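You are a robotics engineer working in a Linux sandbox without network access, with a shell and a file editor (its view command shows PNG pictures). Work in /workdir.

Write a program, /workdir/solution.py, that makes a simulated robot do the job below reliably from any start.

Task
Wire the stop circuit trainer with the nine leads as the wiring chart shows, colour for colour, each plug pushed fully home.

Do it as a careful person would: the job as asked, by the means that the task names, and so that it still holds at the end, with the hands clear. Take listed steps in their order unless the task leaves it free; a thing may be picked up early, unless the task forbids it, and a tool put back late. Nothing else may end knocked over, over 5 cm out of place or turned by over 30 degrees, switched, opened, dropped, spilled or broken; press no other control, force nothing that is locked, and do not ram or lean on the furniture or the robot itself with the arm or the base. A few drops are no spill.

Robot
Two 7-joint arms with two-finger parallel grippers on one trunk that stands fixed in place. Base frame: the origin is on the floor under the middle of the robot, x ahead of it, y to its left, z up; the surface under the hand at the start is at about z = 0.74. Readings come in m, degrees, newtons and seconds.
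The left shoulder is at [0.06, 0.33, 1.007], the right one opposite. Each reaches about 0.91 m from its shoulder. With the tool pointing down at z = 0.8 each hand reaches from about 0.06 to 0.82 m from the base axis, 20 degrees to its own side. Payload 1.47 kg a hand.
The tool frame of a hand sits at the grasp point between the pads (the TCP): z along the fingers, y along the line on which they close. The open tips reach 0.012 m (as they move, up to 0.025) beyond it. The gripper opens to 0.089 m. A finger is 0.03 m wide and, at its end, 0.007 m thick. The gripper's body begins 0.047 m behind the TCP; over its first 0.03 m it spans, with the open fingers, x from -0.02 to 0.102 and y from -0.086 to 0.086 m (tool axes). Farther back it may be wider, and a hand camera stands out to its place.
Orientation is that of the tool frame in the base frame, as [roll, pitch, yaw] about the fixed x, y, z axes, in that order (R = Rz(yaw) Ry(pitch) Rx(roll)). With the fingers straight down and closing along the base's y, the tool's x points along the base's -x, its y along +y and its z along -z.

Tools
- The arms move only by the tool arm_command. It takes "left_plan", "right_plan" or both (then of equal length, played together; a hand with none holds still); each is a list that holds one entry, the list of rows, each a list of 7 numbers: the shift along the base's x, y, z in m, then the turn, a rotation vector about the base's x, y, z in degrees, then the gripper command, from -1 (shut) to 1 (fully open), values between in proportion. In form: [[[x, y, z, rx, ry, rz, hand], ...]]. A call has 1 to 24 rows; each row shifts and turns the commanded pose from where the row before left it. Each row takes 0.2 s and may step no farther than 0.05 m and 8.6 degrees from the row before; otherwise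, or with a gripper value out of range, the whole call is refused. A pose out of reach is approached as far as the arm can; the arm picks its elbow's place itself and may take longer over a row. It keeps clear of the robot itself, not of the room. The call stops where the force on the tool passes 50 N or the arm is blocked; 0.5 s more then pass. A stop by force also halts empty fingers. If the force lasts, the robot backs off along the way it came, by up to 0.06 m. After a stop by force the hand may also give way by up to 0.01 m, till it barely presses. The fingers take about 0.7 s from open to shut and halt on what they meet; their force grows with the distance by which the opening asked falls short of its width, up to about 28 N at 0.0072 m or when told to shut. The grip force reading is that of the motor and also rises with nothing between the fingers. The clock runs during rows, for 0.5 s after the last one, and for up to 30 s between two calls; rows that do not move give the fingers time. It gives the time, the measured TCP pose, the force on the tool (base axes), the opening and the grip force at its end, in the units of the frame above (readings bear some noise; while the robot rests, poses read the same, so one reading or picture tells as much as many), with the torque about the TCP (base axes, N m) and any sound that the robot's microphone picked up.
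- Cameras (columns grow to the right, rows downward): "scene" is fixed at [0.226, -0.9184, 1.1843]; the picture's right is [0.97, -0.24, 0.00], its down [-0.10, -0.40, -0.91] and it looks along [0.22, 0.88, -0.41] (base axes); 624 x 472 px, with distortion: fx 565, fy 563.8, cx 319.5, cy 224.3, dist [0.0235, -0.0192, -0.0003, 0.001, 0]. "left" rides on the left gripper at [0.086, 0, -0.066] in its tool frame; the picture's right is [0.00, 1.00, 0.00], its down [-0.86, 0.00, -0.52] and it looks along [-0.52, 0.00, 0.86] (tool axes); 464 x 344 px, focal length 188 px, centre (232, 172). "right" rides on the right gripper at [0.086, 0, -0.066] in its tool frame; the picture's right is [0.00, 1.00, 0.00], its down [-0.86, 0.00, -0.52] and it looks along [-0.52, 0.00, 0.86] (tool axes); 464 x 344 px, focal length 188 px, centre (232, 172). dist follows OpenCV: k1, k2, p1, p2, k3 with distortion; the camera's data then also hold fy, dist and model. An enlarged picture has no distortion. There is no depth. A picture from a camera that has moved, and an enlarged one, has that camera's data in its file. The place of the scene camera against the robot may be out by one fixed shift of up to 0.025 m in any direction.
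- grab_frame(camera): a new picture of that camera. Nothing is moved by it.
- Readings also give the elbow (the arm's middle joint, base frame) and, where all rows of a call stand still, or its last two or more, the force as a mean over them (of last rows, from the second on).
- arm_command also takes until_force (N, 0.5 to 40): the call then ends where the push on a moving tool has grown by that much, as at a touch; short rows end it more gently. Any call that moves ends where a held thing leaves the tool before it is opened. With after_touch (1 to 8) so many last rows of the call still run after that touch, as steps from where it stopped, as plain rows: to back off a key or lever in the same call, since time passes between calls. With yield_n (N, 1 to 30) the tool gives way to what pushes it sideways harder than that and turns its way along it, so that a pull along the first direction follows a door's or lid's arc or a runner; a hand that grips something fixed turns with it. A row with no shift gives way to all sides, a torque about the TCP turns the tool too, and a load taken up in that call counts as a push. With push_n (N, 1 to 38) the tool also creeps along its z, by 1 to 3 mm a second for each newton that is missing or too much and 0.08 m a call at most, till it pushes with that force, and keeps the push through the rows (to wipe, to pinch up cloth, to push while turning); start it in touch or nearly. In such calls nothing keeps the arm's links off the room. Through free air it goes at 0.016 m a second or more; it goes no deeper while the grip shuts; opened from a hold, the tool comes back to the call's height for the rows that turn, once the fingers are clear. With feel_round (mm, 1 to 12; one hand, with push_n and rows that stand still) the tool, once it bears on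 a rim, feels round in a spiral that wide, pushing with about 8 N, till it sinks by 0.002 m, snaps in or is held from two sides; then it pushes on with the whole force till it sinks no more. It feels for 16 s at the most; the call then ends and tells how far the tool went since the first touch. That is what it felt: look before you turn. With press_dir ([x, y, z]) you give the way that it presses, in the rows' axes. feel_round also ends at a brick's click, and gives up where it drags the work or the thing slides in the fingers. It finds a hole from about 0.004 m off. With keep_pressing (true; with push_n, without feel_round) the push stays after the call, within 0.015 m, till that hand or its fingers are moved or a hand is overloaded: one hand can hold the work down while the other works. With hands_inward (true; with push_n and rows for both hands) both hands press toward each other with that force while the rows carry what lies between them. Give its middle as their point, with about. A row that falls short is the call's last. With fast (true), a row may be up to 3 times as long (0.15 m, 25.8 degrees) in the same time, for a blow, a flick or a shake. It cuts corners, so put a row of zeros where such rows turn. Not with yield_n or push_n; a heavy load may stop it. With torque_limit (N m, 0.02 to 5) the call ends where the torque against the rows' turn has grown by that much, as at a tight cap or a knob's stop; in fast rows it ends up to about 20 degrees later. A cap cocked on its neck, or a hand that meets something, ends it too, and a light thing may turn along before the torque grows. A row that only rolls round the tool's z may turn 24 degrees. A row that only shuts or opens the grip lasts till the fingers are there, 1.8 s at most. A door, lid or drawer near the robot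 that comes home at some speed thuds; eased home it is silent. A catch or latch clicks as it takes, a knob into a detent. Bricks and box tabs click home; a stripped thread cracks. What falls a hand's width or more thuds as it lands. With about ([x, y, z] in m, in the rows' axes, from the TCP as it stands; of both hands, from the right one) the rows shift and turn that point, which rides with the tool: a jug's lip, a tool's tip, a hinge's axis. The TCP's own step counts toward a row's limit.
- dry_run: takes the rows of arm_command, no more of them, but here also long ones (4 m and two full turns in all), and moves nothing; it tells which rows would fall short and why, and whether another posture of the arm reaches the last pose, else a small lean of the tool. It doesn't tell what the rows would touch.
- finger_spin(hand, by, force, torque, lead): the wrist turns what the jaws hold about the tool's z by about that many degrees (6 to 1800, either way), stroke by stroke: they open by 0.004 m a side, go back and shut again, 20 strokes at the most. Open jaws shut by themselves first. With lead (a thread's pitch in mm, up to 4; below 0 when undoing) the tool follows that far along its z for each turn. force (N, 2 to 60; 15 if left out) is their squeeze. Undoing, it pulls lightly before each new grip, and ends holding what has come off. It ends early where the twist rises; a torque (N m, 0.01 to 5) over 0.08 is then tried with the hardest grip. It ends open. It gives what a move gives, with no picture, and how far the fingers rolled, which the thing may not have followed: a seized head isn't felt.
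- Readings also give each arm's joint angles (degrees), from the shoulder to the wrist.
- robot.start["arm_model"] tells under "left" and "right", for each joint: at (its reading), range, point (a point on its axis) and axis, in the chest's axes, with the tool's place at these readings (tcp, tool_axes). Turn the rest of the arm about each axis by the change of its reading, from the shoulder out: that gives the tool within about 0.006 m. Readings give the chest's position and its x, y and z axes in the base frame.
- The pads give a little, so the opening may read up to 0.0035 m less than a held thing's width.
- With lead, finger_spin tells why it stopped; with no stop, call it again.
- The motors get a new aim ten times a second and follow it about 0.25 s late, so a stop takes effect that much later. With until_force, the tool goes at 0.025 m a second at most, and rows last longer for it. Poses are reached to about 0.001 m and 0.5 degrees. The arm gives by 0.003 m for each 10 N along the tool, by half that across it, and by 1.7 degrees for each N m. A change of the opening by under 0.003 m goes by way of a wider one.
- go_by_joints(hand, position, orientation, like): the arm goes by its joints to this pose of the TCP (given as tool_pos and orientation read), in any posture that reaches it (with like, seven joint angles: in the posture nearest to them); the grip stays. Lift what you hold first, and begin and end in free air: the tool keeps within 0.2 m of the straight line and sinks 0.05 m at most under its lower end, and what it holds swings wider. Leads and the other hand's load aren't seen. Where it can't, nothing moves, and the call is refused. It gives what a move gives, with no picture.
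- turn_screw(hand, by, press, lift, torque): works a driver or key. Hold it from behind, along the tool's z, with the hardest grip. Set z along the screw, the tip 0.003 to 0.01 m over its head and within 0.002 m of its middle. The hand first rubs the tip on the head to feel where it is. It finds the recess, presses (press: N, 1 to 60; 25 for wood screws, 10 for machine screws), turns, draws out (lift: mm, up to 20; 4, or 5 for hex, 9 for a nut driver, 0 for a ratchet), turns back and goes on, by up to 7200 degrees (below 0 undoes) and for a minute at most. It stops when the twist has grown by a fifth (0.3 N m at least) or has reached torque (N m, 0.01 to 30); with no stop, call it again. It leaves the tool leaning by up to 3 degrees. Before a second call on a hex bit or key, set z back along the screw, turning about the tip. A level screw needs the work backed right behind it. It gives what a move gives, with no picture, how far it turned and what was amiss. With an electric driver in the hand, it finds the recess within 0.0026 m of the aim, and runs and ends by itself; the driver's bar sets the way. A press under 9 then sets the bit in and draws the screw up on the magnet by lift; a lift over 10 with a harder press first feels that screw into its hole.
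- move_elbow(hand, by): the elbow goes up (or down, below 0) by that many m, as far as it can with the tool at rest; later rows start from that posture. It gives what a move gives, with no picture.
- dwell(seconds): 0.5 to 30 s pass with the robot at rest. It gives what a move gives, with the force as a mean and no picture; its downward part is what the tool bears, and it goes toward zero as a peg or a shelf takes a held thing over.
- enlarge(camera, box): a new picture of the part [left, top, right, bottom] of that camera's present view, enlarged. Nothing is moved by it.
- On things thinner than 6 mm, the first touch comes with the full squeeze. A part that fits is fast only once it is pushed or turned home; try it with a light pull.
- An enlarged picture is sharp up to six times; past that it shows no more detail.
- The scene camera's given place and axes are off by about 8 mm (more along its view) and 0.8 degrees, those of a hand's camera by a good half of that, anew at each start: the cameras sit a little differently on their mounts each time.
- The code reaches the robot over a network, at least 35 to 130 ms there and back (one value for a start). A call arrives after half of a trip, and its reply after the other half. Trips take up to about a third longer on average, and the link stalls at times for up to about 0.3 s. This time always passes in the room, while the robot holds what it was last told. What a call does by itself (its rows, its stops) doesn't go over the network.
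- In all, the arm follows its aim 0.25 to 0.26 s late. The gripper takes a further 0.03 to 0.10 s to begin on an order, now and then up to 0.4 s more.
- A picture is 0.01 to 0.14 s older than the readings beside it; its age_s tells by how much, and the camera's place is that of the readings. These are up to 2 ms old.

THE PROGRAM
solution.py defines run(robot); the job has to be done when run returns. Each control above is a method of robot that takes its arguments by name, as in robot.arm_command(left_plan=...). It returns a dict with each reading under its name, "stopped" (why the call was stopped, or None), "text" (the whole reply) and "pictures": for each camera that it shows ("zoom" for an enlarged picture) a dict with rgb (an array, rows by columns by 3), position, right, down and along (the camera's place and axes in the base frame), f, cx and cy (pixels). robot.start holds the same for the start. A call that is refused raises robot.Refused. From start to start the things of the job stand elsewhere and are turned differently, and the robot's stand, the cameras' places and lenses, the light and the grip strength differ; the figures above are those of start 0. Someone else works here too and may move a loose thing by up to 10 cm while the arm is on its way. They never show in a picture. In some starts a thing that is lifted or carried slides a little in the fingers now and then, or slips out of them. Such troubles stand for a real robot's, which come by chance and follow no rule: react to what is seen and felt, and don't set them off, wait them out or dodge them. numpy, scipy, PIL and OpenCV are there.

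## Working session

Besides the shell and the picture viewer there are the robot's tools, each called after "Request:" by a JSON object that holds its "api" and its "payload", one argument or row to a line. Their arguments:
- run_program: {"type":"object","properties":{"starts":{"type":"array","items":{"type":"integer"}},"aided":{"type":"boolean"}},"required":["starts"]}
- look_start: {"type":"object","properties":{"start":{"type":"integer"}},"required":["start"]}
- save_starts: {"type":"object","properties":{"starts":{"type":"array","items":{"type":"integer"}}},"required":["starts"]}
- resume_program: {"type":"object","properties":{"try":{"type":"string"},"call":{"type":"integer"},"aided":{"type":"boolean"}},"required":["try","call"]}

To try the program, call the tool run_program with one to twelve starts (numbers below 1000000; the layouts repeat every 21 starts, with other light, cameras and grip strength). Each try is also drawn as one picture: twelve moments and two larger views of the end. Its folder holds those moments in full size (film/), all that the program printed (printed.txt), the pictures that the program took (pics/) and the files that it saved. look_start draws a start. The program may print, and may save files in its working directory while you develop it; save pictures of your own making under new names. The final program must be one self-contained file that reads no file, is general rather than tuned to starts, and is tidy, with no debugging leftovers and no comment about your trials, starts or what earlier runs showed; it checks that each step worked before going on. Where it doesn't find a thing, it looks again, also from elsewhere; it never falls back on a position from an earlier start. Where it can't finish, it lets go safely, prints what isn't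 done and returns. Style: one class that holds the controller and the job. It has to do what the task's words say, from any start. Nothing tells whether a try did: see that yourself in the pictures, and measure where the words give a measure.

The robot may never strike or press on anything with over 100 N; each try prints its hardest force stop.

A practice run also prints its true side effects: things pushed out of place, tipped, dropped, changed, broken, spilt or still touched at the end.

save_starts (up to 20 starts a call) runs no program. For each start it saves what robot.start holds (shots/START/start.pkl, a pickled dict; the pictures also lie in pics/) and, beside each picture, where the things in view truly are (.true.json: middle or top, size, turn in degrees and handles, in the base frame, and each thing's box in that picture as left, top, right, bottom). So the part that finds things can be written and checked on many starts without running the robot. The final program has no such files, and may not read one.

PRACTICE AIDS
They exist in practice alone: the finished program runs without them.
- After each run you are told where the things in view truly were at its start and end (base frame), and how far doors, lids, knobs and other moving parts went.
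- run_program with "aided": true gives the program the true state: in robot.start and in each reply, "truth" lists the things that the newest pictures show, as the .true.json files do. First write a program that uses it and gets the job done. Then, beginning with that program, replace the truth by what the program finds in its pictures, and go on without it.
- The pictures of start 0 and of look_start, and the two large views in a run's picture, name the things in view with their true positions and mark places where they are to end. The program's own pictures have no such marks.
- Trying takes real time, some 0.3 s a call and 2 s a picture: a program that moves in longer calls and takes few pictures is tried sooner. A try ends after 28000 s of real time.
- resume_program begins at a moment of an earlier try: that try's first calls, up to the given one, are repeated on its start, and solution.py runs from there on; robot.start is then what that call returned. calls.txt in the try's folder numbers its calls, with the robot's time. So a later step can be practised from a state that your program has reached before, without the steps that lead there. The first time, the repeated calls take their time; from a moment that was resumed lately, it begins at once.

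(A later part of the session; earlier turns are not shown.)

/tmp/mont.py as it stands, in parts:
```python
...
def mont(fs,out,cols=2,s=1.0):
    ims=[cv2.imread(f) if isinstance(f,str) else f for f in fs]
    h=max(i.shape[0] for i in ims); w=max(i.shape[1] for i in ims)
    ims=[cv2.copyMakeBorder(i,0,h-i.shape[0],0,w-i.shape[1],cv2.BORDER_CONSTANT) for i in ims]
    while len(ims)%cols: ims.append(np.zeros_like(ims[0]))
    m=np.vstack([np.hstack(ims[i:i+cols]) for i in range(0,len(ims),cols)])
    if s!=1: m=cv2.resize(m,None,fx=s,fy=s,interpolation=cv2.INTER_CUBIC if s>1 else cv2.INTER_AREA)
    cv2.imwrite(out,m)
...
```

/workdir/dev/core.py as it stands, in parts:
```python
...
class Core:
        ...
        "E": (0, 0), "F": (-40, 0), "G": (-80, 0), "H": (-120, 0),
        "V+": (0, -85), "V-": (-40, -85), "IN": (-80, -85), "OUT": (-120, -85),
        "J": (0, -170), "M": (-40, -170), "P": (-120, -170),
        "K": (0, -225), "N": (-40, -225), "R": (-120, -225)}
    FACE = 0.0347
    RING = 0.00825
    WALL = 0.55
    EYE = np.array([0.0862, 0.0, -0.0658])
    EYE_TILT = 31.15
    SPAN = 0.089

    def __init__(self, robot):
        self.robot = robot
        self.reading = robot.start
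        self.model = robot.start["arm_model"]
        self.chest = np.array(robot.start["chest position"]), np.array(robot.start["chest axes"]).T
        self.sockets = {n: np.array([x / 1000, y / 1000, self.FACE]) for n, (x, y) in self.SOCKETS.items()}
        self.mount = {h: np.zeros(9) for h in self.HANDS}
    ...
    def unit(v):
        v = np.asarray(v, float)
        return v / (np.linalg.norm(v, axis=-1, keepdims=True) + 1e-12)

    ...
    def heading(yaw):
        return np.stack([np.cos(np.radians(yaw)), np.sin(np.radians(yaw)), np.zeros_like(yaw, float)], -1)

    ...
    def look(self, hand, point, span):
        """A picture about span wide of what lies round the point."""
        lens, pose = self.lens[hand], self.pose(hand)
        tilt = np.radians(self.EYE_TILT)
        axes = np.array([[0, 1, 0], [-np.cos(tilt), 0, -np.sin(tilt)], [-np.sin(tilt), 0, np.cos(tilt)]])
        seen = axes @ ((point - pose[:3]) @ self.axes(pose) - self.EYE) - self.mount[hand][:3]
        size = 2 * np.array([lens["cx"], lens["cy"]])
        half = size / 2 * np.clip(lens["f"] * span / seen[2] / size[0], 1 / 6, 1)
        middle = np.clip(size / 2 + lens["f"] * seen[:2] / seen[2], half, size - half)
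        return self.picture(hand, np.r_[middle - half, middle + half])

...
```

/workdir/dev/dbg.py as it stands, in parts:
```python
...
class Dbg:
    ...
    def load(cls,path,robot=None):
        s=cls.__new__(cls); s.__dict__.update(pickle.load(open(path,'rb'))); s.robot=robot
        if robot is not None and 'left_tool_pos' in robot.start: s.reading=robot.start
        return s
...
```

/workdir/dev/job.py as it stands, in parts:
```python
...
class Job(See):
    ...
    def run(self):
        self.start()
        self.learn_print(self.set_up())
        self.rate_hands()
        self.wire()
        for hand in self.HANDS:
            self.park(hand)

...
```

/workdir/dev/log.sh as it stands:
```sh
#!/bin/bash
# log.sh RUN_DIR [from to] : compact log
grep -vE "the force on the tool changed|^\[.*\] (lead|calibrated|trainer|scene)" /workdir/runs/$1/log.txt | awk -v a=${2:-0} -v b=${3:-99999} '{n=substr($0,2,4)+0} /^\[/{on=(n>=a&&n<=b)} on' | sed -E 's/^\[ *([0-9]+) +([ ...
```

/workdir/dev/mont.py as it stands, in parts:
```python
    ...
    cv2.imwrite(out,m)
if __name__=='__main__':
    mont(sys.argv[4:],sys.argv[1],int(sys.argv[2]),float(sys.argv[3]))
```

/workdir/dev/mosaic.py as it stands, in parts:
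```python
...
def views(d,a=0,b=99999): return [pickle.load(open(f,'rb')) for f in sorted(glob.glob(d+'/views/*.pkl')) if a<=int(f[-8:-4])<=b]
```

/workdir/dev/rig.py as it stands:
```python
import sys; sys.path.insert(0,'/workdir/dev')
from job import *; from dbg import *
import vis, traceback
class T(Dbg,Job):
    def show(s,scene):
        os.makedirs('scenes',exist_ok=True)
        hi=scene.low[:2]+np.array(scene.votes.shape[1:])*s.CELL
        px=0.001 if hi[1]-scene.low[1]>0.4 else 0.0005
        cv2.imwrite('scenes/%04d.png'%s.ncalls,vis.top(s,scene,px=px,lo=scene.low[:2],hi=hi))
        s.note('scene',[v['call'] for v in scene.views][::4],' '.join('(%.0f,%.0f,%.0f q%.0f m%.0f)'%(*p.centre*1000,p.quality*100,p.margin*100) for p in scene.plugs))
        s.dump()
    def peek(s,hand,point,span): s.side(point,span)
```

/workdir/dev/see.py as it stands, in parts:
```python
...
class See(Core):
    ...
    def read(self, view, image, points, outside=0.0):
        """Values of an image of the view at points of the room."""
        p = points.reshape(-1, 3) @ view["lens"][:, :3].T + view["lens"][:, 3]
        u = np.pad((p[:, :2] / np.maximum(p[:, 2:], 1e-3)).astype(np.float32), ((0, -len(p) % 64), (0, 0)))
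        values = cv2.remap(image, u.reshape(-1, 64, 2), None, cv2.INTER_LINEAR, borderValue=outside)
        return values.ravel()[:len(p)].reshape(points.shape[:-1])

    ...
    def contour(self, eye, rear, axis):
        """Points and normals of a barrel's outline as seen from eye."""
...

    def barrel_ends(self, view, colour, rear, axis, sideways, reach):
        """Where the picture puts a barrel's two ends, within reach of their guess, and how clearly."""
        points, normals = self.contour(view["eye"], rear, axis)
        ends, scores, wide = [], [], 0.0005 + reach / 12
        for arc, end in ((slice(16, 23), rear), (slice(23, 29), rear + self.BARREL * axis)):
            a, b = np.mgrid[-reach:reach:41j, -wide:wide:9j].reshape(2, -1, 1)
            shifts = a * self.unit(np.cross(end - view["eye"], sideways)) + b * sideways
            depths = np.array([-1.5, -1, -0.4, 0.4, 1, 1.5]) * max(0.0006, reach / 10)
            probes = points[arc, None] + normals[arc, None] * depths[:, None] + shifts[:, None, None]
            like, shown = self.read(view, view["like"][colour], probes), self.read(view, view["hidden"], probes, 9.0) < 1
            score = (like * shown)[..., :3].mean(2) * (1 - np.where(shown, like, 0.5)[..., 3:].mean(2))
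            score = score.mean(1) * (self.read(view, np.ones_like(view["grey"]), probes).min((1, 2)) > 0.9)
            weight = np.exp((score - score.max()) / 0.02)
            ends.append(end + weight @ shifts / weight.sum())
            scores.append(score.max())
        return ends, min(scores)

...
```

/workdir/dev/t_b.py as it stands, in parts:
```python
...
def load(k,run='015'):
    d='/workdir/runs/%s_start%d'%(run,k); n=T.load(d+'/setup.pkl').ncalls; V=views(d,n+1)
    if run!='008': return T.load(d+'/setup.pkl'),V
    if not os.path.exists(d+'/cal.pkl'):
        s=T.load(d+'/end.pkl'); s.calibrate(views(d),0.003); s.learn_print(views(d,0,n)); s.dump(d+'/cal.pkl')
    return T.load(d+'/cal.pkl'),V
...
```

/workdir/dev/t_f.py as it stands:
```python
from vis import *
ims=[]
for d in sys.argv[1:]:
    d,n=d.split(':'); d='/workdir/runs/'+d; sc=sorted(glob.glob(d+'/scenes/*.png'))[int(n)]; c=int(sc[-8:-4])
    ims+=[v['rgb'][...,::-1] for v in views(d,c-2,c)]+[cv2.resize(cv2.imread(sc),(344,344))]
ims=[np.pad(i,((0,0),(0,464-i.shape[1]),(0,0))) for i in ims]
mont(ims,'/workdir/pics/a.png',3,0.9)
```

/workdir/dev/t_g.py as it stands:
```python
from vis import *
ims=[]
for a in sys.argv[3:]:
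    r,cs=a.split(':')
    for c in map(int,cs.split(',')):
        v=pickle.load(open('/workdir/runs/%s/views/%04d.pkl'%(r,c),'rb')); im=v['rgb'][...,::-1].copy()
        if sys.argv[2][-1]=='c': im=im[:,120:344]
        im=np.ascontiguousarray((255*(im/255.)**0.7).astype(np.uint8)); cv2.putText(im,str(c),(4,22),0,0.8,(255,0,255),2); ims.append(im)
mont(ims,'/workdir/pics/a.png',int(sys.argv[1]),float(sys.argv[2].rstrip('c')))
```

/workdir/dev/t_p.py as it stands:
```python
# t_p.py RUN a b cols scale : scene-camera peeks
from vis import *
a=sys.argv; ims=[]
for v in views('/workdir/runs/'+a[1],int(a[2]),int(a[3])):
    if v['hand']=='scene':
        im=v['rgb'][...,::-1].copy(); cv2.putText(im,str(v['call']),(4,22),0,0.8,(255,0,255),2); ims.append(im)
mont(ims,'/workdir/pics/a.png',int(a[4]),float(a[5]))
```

View /workdir/pics/a.png

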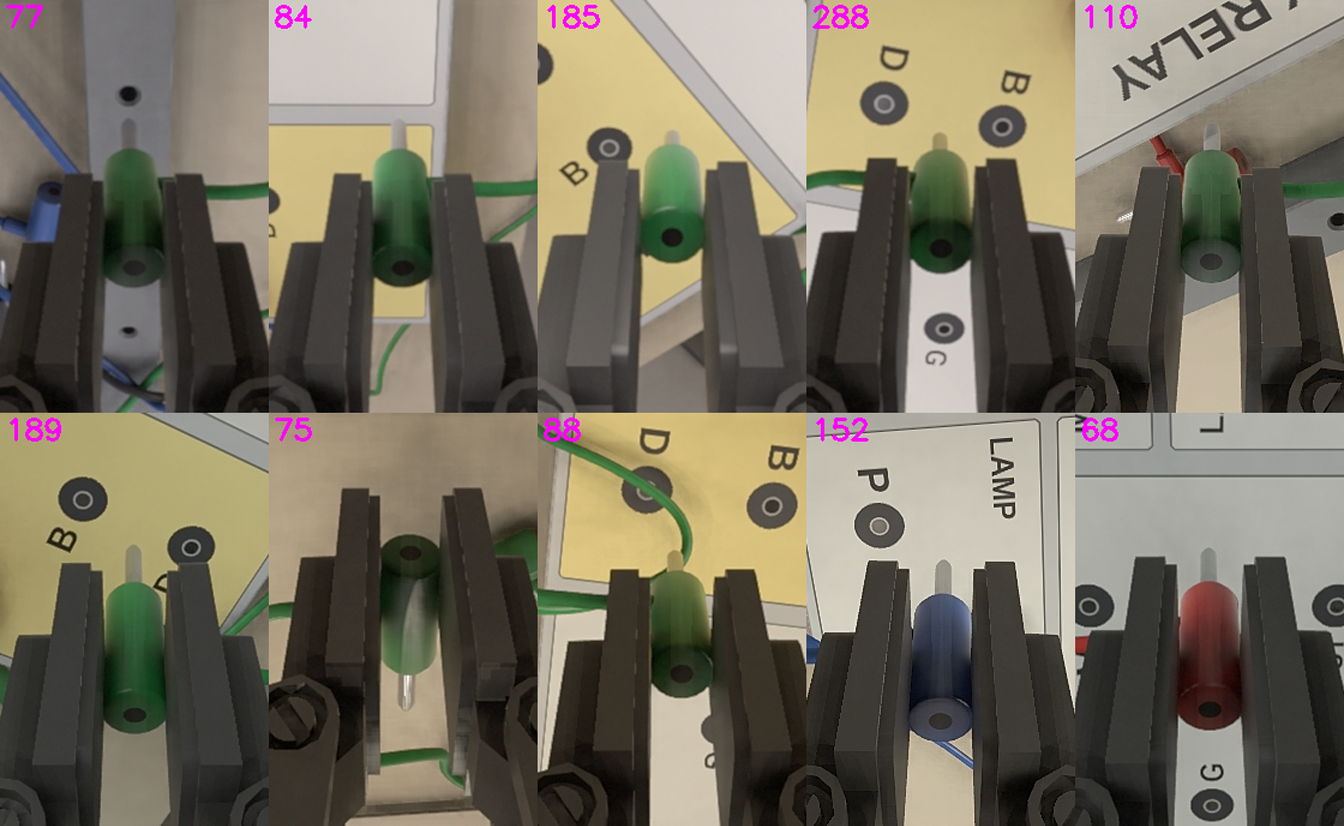

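```bash
cd /workdir
cd dev; python - <<'E'
p='see.py'; t=open(p).read()
t=t[:t.index("    def barrel_ends(")]+'''    def edges(self, eye, rear, axis):
        """Points and normals of what shows of a held plug: barrel's ends, pin, and the hole in its rear."""
        points, normals = (a[[5, 7, 13, 15, *range(16, 29)]] for a in self.contour(eye, rear, axis))
        side = self.unit(np.cross(axis, rear - eye))
        onward = self.unit(axis - (axis @ self.unit(rear + self.LENGTH * axis - eye)) * self.unit(rear + self.LENGTH * axis - eye))
        flanks = np.repeat([side, -side], 3, 0)
        pin = rear + np.tile([0.0405, 0.0425, 0.0445], 2)[:, None] * axis + 0.0019 * flanks
        ahead = self.unit(np.cross(np.cross(axis, onward), axis))
        tip = rear + self.LENGTH * axis + 0.001 * ahead + np.outer([-0.0003, 0.0003], side)
        spokes = self.heading(np.arange(0, 360, 45.0))[:, :2] @ [side, ahead]
        return np.vstack([points, pin, tip, rear + 0.00215 * spokes]), np.vstack([normals, flanks, onward, onward, spokes])

    def gauge(self, views, rear, axis, anchor):
        """Fit a held plug to the edges in its hand's pictures, in tool axes; gives its pose and how clear that is.

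        The anchor (s, normal, level) is a plane that the point s of its axis is known to lie in."""
        mount, (s, normal, level) = self.mount[views[0]["hand"]], anchor
        eye, axes = self.EYE + mount[:3] @ self.EYE_AXES, Rotation.from_rotvec(mount[3:6]).as_matrix() @ self.EYE_AXES
        images = [np.log(cv2.GaussianBlur(v["rgb"].astype(np.float32), (0, 0), 0.7) + 10) for v in views]
        sideways, sight = np.array([0.0, 1.0, 0.0]), rear + s * axis - eye
        slide, hinge = self.unit(np.cross(normal, sideways)), eye + sight * (level - eye @ normal) / (sight @ normal)
        for reach, *ranges in ((0.0007, (0.012, 49), (25, 51), (0, 1), (0, 1)), (0.0006, (0.0012, 7), (2.4, 7), (0.002, 9), (3, 7)),
                               (0.0004, (0.0005, 7), (1, 7), (0.0005, 7), (1, 7))):
            along, pitch, aside, skew = np.array(np.meshgrid(*(np.linspace(-r, r, n) for r, n in ranges))).reshape(4, -1, 1)
            turns = Rotation.from_rotvec(pitch * sideways + skew * np.cross(sideways, axis), degrees=True)
            hinges = hinge + along * slide + aside * sideways
            points, normals = self.edges(eye, hinge - s * axis, axis)
            probes = points - hinge + np.array([-reach, reach])[:, None, None] * normals
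            seen = ((turns.as_matrix() @ probes.reshape(-1, 3).T).swapaxes(1, 2) + (hinges - eye)[:, None]) @ axes.T
            score = 0
            for view, image in zip(views, images):
                pixels = (view["f"] * seen[..., :2] / seen[..., 2:] + (view["cx"] - 0.5, view["cy"] - 0.5)).astype(np.float32)
                inside, outside = np.split(cv2.remap(image, pixels, None, cv2.INTER_LINEAR, borderMode=cv2.BORDER_REPLICATE), 2, 1)
                steps = np.abs(outside - inside).max(2)
                steps[:, -8:] = (outside - inside)[:, -8:].max(2).clip(0)
                score = score + (steps / (steps + 0.2)).mean(1) / len(views)
            weight = np.exp((score - score.max()) / 0.002)
            hinge, axis = weight @ hinges / weight.sum(), self.unit(weight @ turns.apply(axis))
        return hinge - s * axis, axis, score.max()
'''
open(p,'w').write(t)
p='core.py'; t=open(p).read()
t=t.replace("    EYE_TILT = 31.15\n","    EYE_AXES = np.array([[0, 1, 0], [-0.8558, 0, -0.5173], [-0.5173, 0, 0.8558]])\n")
t=t.replace("""        tilt = np.radians(self.EYE_TILT)
        axes = np.array([[0, 1, 0], [-np.cos(tilt), 0, -np.sin(tilt)], [-np.sin(tilt), 0, np.cos(tilt)]])
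        seen = axes @ (""","        seen = self.EYE_AXES @ (")
open(p,'w').write(t)
E
cat > t_d.py <<'E'
from rig import *
from mont import mont
ims=[]
def test(run,c,rear,ang,anchor):
    d='/workdir/runs/'+run; s=T.load(d+'/end.pkl'); v=pickle.load(open(d+'/views/%04d.pkl'%c,'rb'))
    rear=np.array(rear)/1000; axis=np.array([np.sin(np.radians(ang)),0,np.cos(np.radians(ang))])
    k,val=anchor; an={'x':(0.044,np.array([1.,0,0]),val/1000),'z':(0.048,s.UP,val/1000),'r':(0.005,s.UP,val/1000)}[k]
    t=time.time(); r,a,cl=s.gauge([v],rear,axis,an)
    print(run,c,(r*1000).round(1),np.degrees(np.arcsin(a[:2])).round(1),((r+.048*a)*1000).round(1),round(cl,2),round(time.time()-t,2))
    m=s.mount[v['hand']]; eye,axes=s.EYE+m[:3]@s.EYE_AXES,Rotation.from_rotvec(m[3:6]).as_matrix()@s.EYE_AXES
    p=(s.edges(eye,r,a)[0]-eye)@axes.T; u=v['f']*p[:,:2]/p[:,2:]+(v['cx'],v['cy'])
    im=cv2.resize((255*(v['rgb'][...,::-1]/255.)**0.7).astype(np.uint8),None,fx=2,fy=2,interpolation=cv2.INTER_CUBIC)
    for q in u: cv2.circle(im,tuple((q*2*16-8).astype(int)),20,(255,0,255),-1,cv2.LINE_AA,shift=4)
    c0=u.mean(0)*2; x=int(np.clip(c0[0]-90,0,700)); y=int(np.clip(c0[1]-190,0,688-380)); ims.append(im[y:y+380,x:x+180])
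if __name__=='__main__':
  test('024_start1',77,(0,0,12.5),0,('r',17.5)); test('024_start1',84,(0,0,12.5),0,('z',62)); test('024_start1',185,(-5,0,17),-9,('z',67.3)); test('024_start1',288,(-5,0,17),-9,('x',-10))
  test('024_start4',110,(0,0,12.5),0,('r',18.5)); test('024_start2',189,(-5,0,17),-9,('z',60.4)); test('024_start0',75,(0,0,22.5),-90,('r',22.5)); test('024_start0',88,(-5,0,17),-9,('x',-10))
  test('024_start0',152,(-5,0,17),-9,('z',59.4)); test('023_start2',68,(-5,0,17),-9,('z',60.3)); test('023_start2',116,(0,0,22.5),-90,('r',22.5)); test('023_start2',277,(0,0,22.5),-80,('r',22.5))
  test('023_start2',149,(-5,0,17),-9,('z',63.3)); test('023_start2',174,(0,0,22.5),-90,('r',22.5))
  mont(ims,'/workdir/pics/a.png',7,1)
E
rm ../pics/a.png; python t_d.py
```

```text
024_start1 77 [ 2.8 -0.2 12.5] [-7.5 -1. ] [-3.5 -1.  60.1] 0.53 0.28
024_start1 84 [ 0.4 -0.2 14. ] [-0.3 -0.8] [ 0.1 -0.9 62. ] 0.69 0.13
024_start1 185 [-0.4 -0.3 20.7] [-14.    0.4] [-12.    0.1  67.3] 0.68 0.14
024_start1 288 [ 0.2 -0.3 16.7] [-13.4  -0. ] [-10.9  -0.4  63.4] 0.7 0.13
024_start4 110 [ 1.3  0.4 13.5] [-3.8 -1.1] [-1.9 -0.5 61.4] 0.67 0.13
024_start2 189 [-11.    0.1  12.4] [-0.  0.] [-11.    0.1  60.4] 0.71 0.13
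024_start0 75 [-0.4 -0.  22.5] [-89.5  -0.4] [-48.3  -0.4  22.3] 0.7 0.13
024_start0 88 [-2.  -0.4 14.9] [-10.5  -0. ] [-10.7  -0.4  62.1] 0.72 0.13
024_start0 152 [-11.1  -0.   11.4] [-2.6  0.3] [-13.2   0.2  59.4] 0.74 0.12
023_start2 68 [-10.7  -0.1  12.4] [-4.3  0. ] [-14.3  -0.   60.3] 0.73 0.1
023_start2 116 [ 0.   0.1 22.6] [-87.2  -2.5] [-47.9  -2.   21.5] 0.68 0.1
023_start2 277 [ 1.4 -0.2 19.8] [-58.    0.1] [-39.3  -0.1  45.3] 0.6 0.1
023_start2 149 [-5.8 -0.1 15.4] [-3.   0.2] [-8.3  0.1 63.3] 0.72 0.1
023_start2 174 [-3.9 -0.  22.5] [-89.9   0. ] [-51.9   0.   22.6] 0.74 0.1
```

View /workdir/pics/a.png

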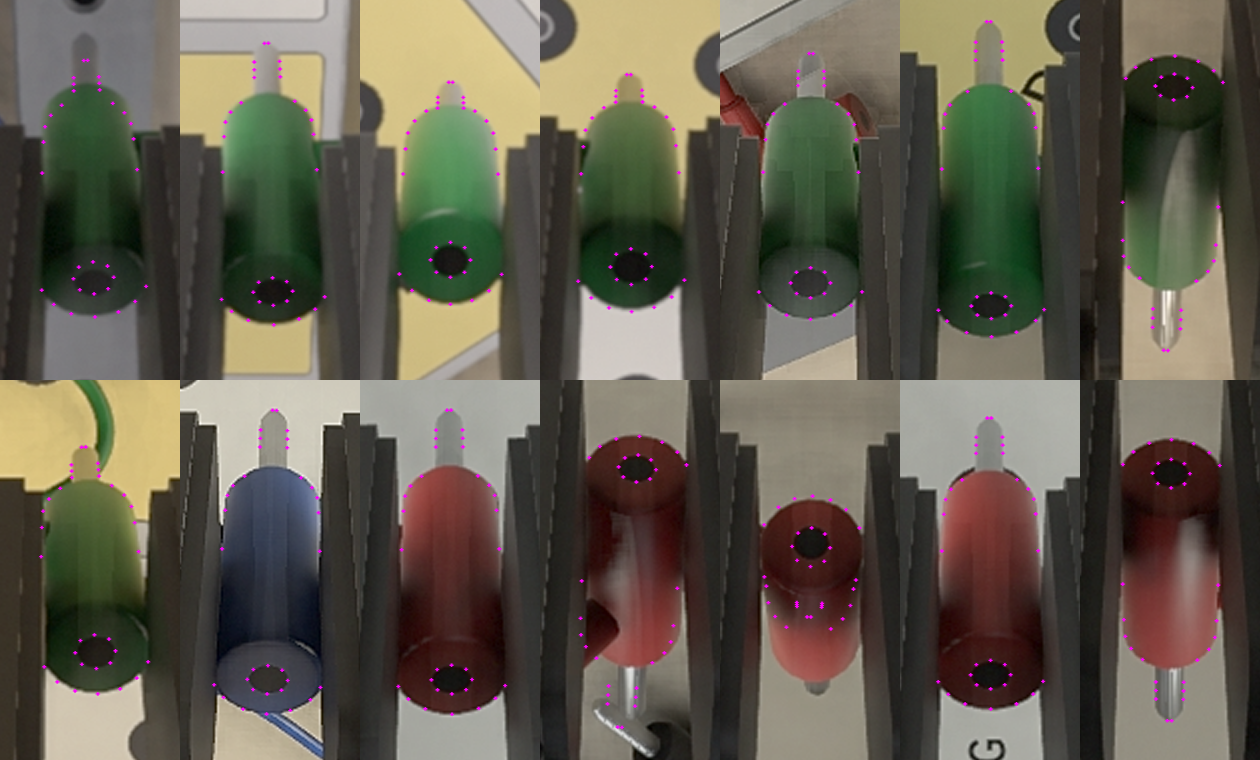

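```bash
cd /workdir/dev; sed -i 's/rear + 0.00215 \* spokes/rear + 0.002 * spokes/' see.py; rm ../pics/a.png; ls ../runs/024_start0/views ../runs/024_start2/views | tr '\n' ' ' | sed 's/.pkl//g' | cut -c300-1100; python t_g.py 3 0.95 024_start0:171,175,179,205,209,213 024_start2:205,213,217 2>&1 | tail -1
```

```text
1 0173 0175 0177 0179 0181 0183 0185 0187 0205 0207 0209 0211 0213 0215 0217 0219 0221  ../runs/024_start2/views: 0003 0005 0007 0009 0011 0013 0015 0017 0020 0022 0024 0026 0028 0030 0032 0034 0036 0038 0040 0042 0044 0046 0048 0051 0053 0055 0057 0059 0061 0063 0065 0067 0069 0071 0073 0085 0087 0089 0091 0094 0096 0098 0100 0102 0104 0106 0108 0111 0113 0115 0117 0135 0137 0139 0141 0143 0146 0148 0150 0152 0154 0156 0158 0160 0162 0164 0167 0176 0179 0189 0205 0207 0209 0212 0214 0216 0218 0220 0229 0232 0242 0244 0246 0250 0254 
FileNotFoundError: [Errno 2] No such file or directory: '/workdir/runs/024_start2/views/0213.pkl'
```

View /workdir/pics/a.png

```text
The path /workdir/pics/a.png does not exist. Please provide a valid path.
```

```bash
cd /workdir; ls; ls dev; wc -l dev/*.py; cat solution.py
```

```text
dev
pics
runs
shots
solution.py
start0
__pycache__
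core.py
dbg.py
ex.py
geo.py
job.py
kin.py
last.sh
log.sh
mont.py
mosaic.py
rig.py
see.py
show.py
t_a.py
t_b.py
t_c.py
t_d.py
t_e.py
t_f.py
t_g.py
t_h.py
t_p.py
vis.py
   484 dev/core.py
    43 dev/dbg.py
    31 dev/ex.py
     9 dev/geo.py
   636 dev/job.py
    27 dev/kin.py
    11 dev/mont.py
    11 dev/mosaic.py
    12 dev/rig.py
   389 dev/see.py
     9 dev/show.py
     6 dev/t_a.py
    28 dev/t_b.py
    14 dev/t_c.py
    20 dev/t_d.py
    12 dev/t_e.py
     7 dev/t_f.py
     9 dev/t_g.py
    13 dev/t_h.py
     7 dev/t_p.py
    29 dev/vis.py
  1807 total
import sys; sys.path.insert(0,'/workdir/dev')
from rig import *
def run(robot):
    s=T(robot); s.TRIES=5
    try: s.run()
    except Exception: s.note(traceback.format_exc())
    s.dump('end.pkl')
```

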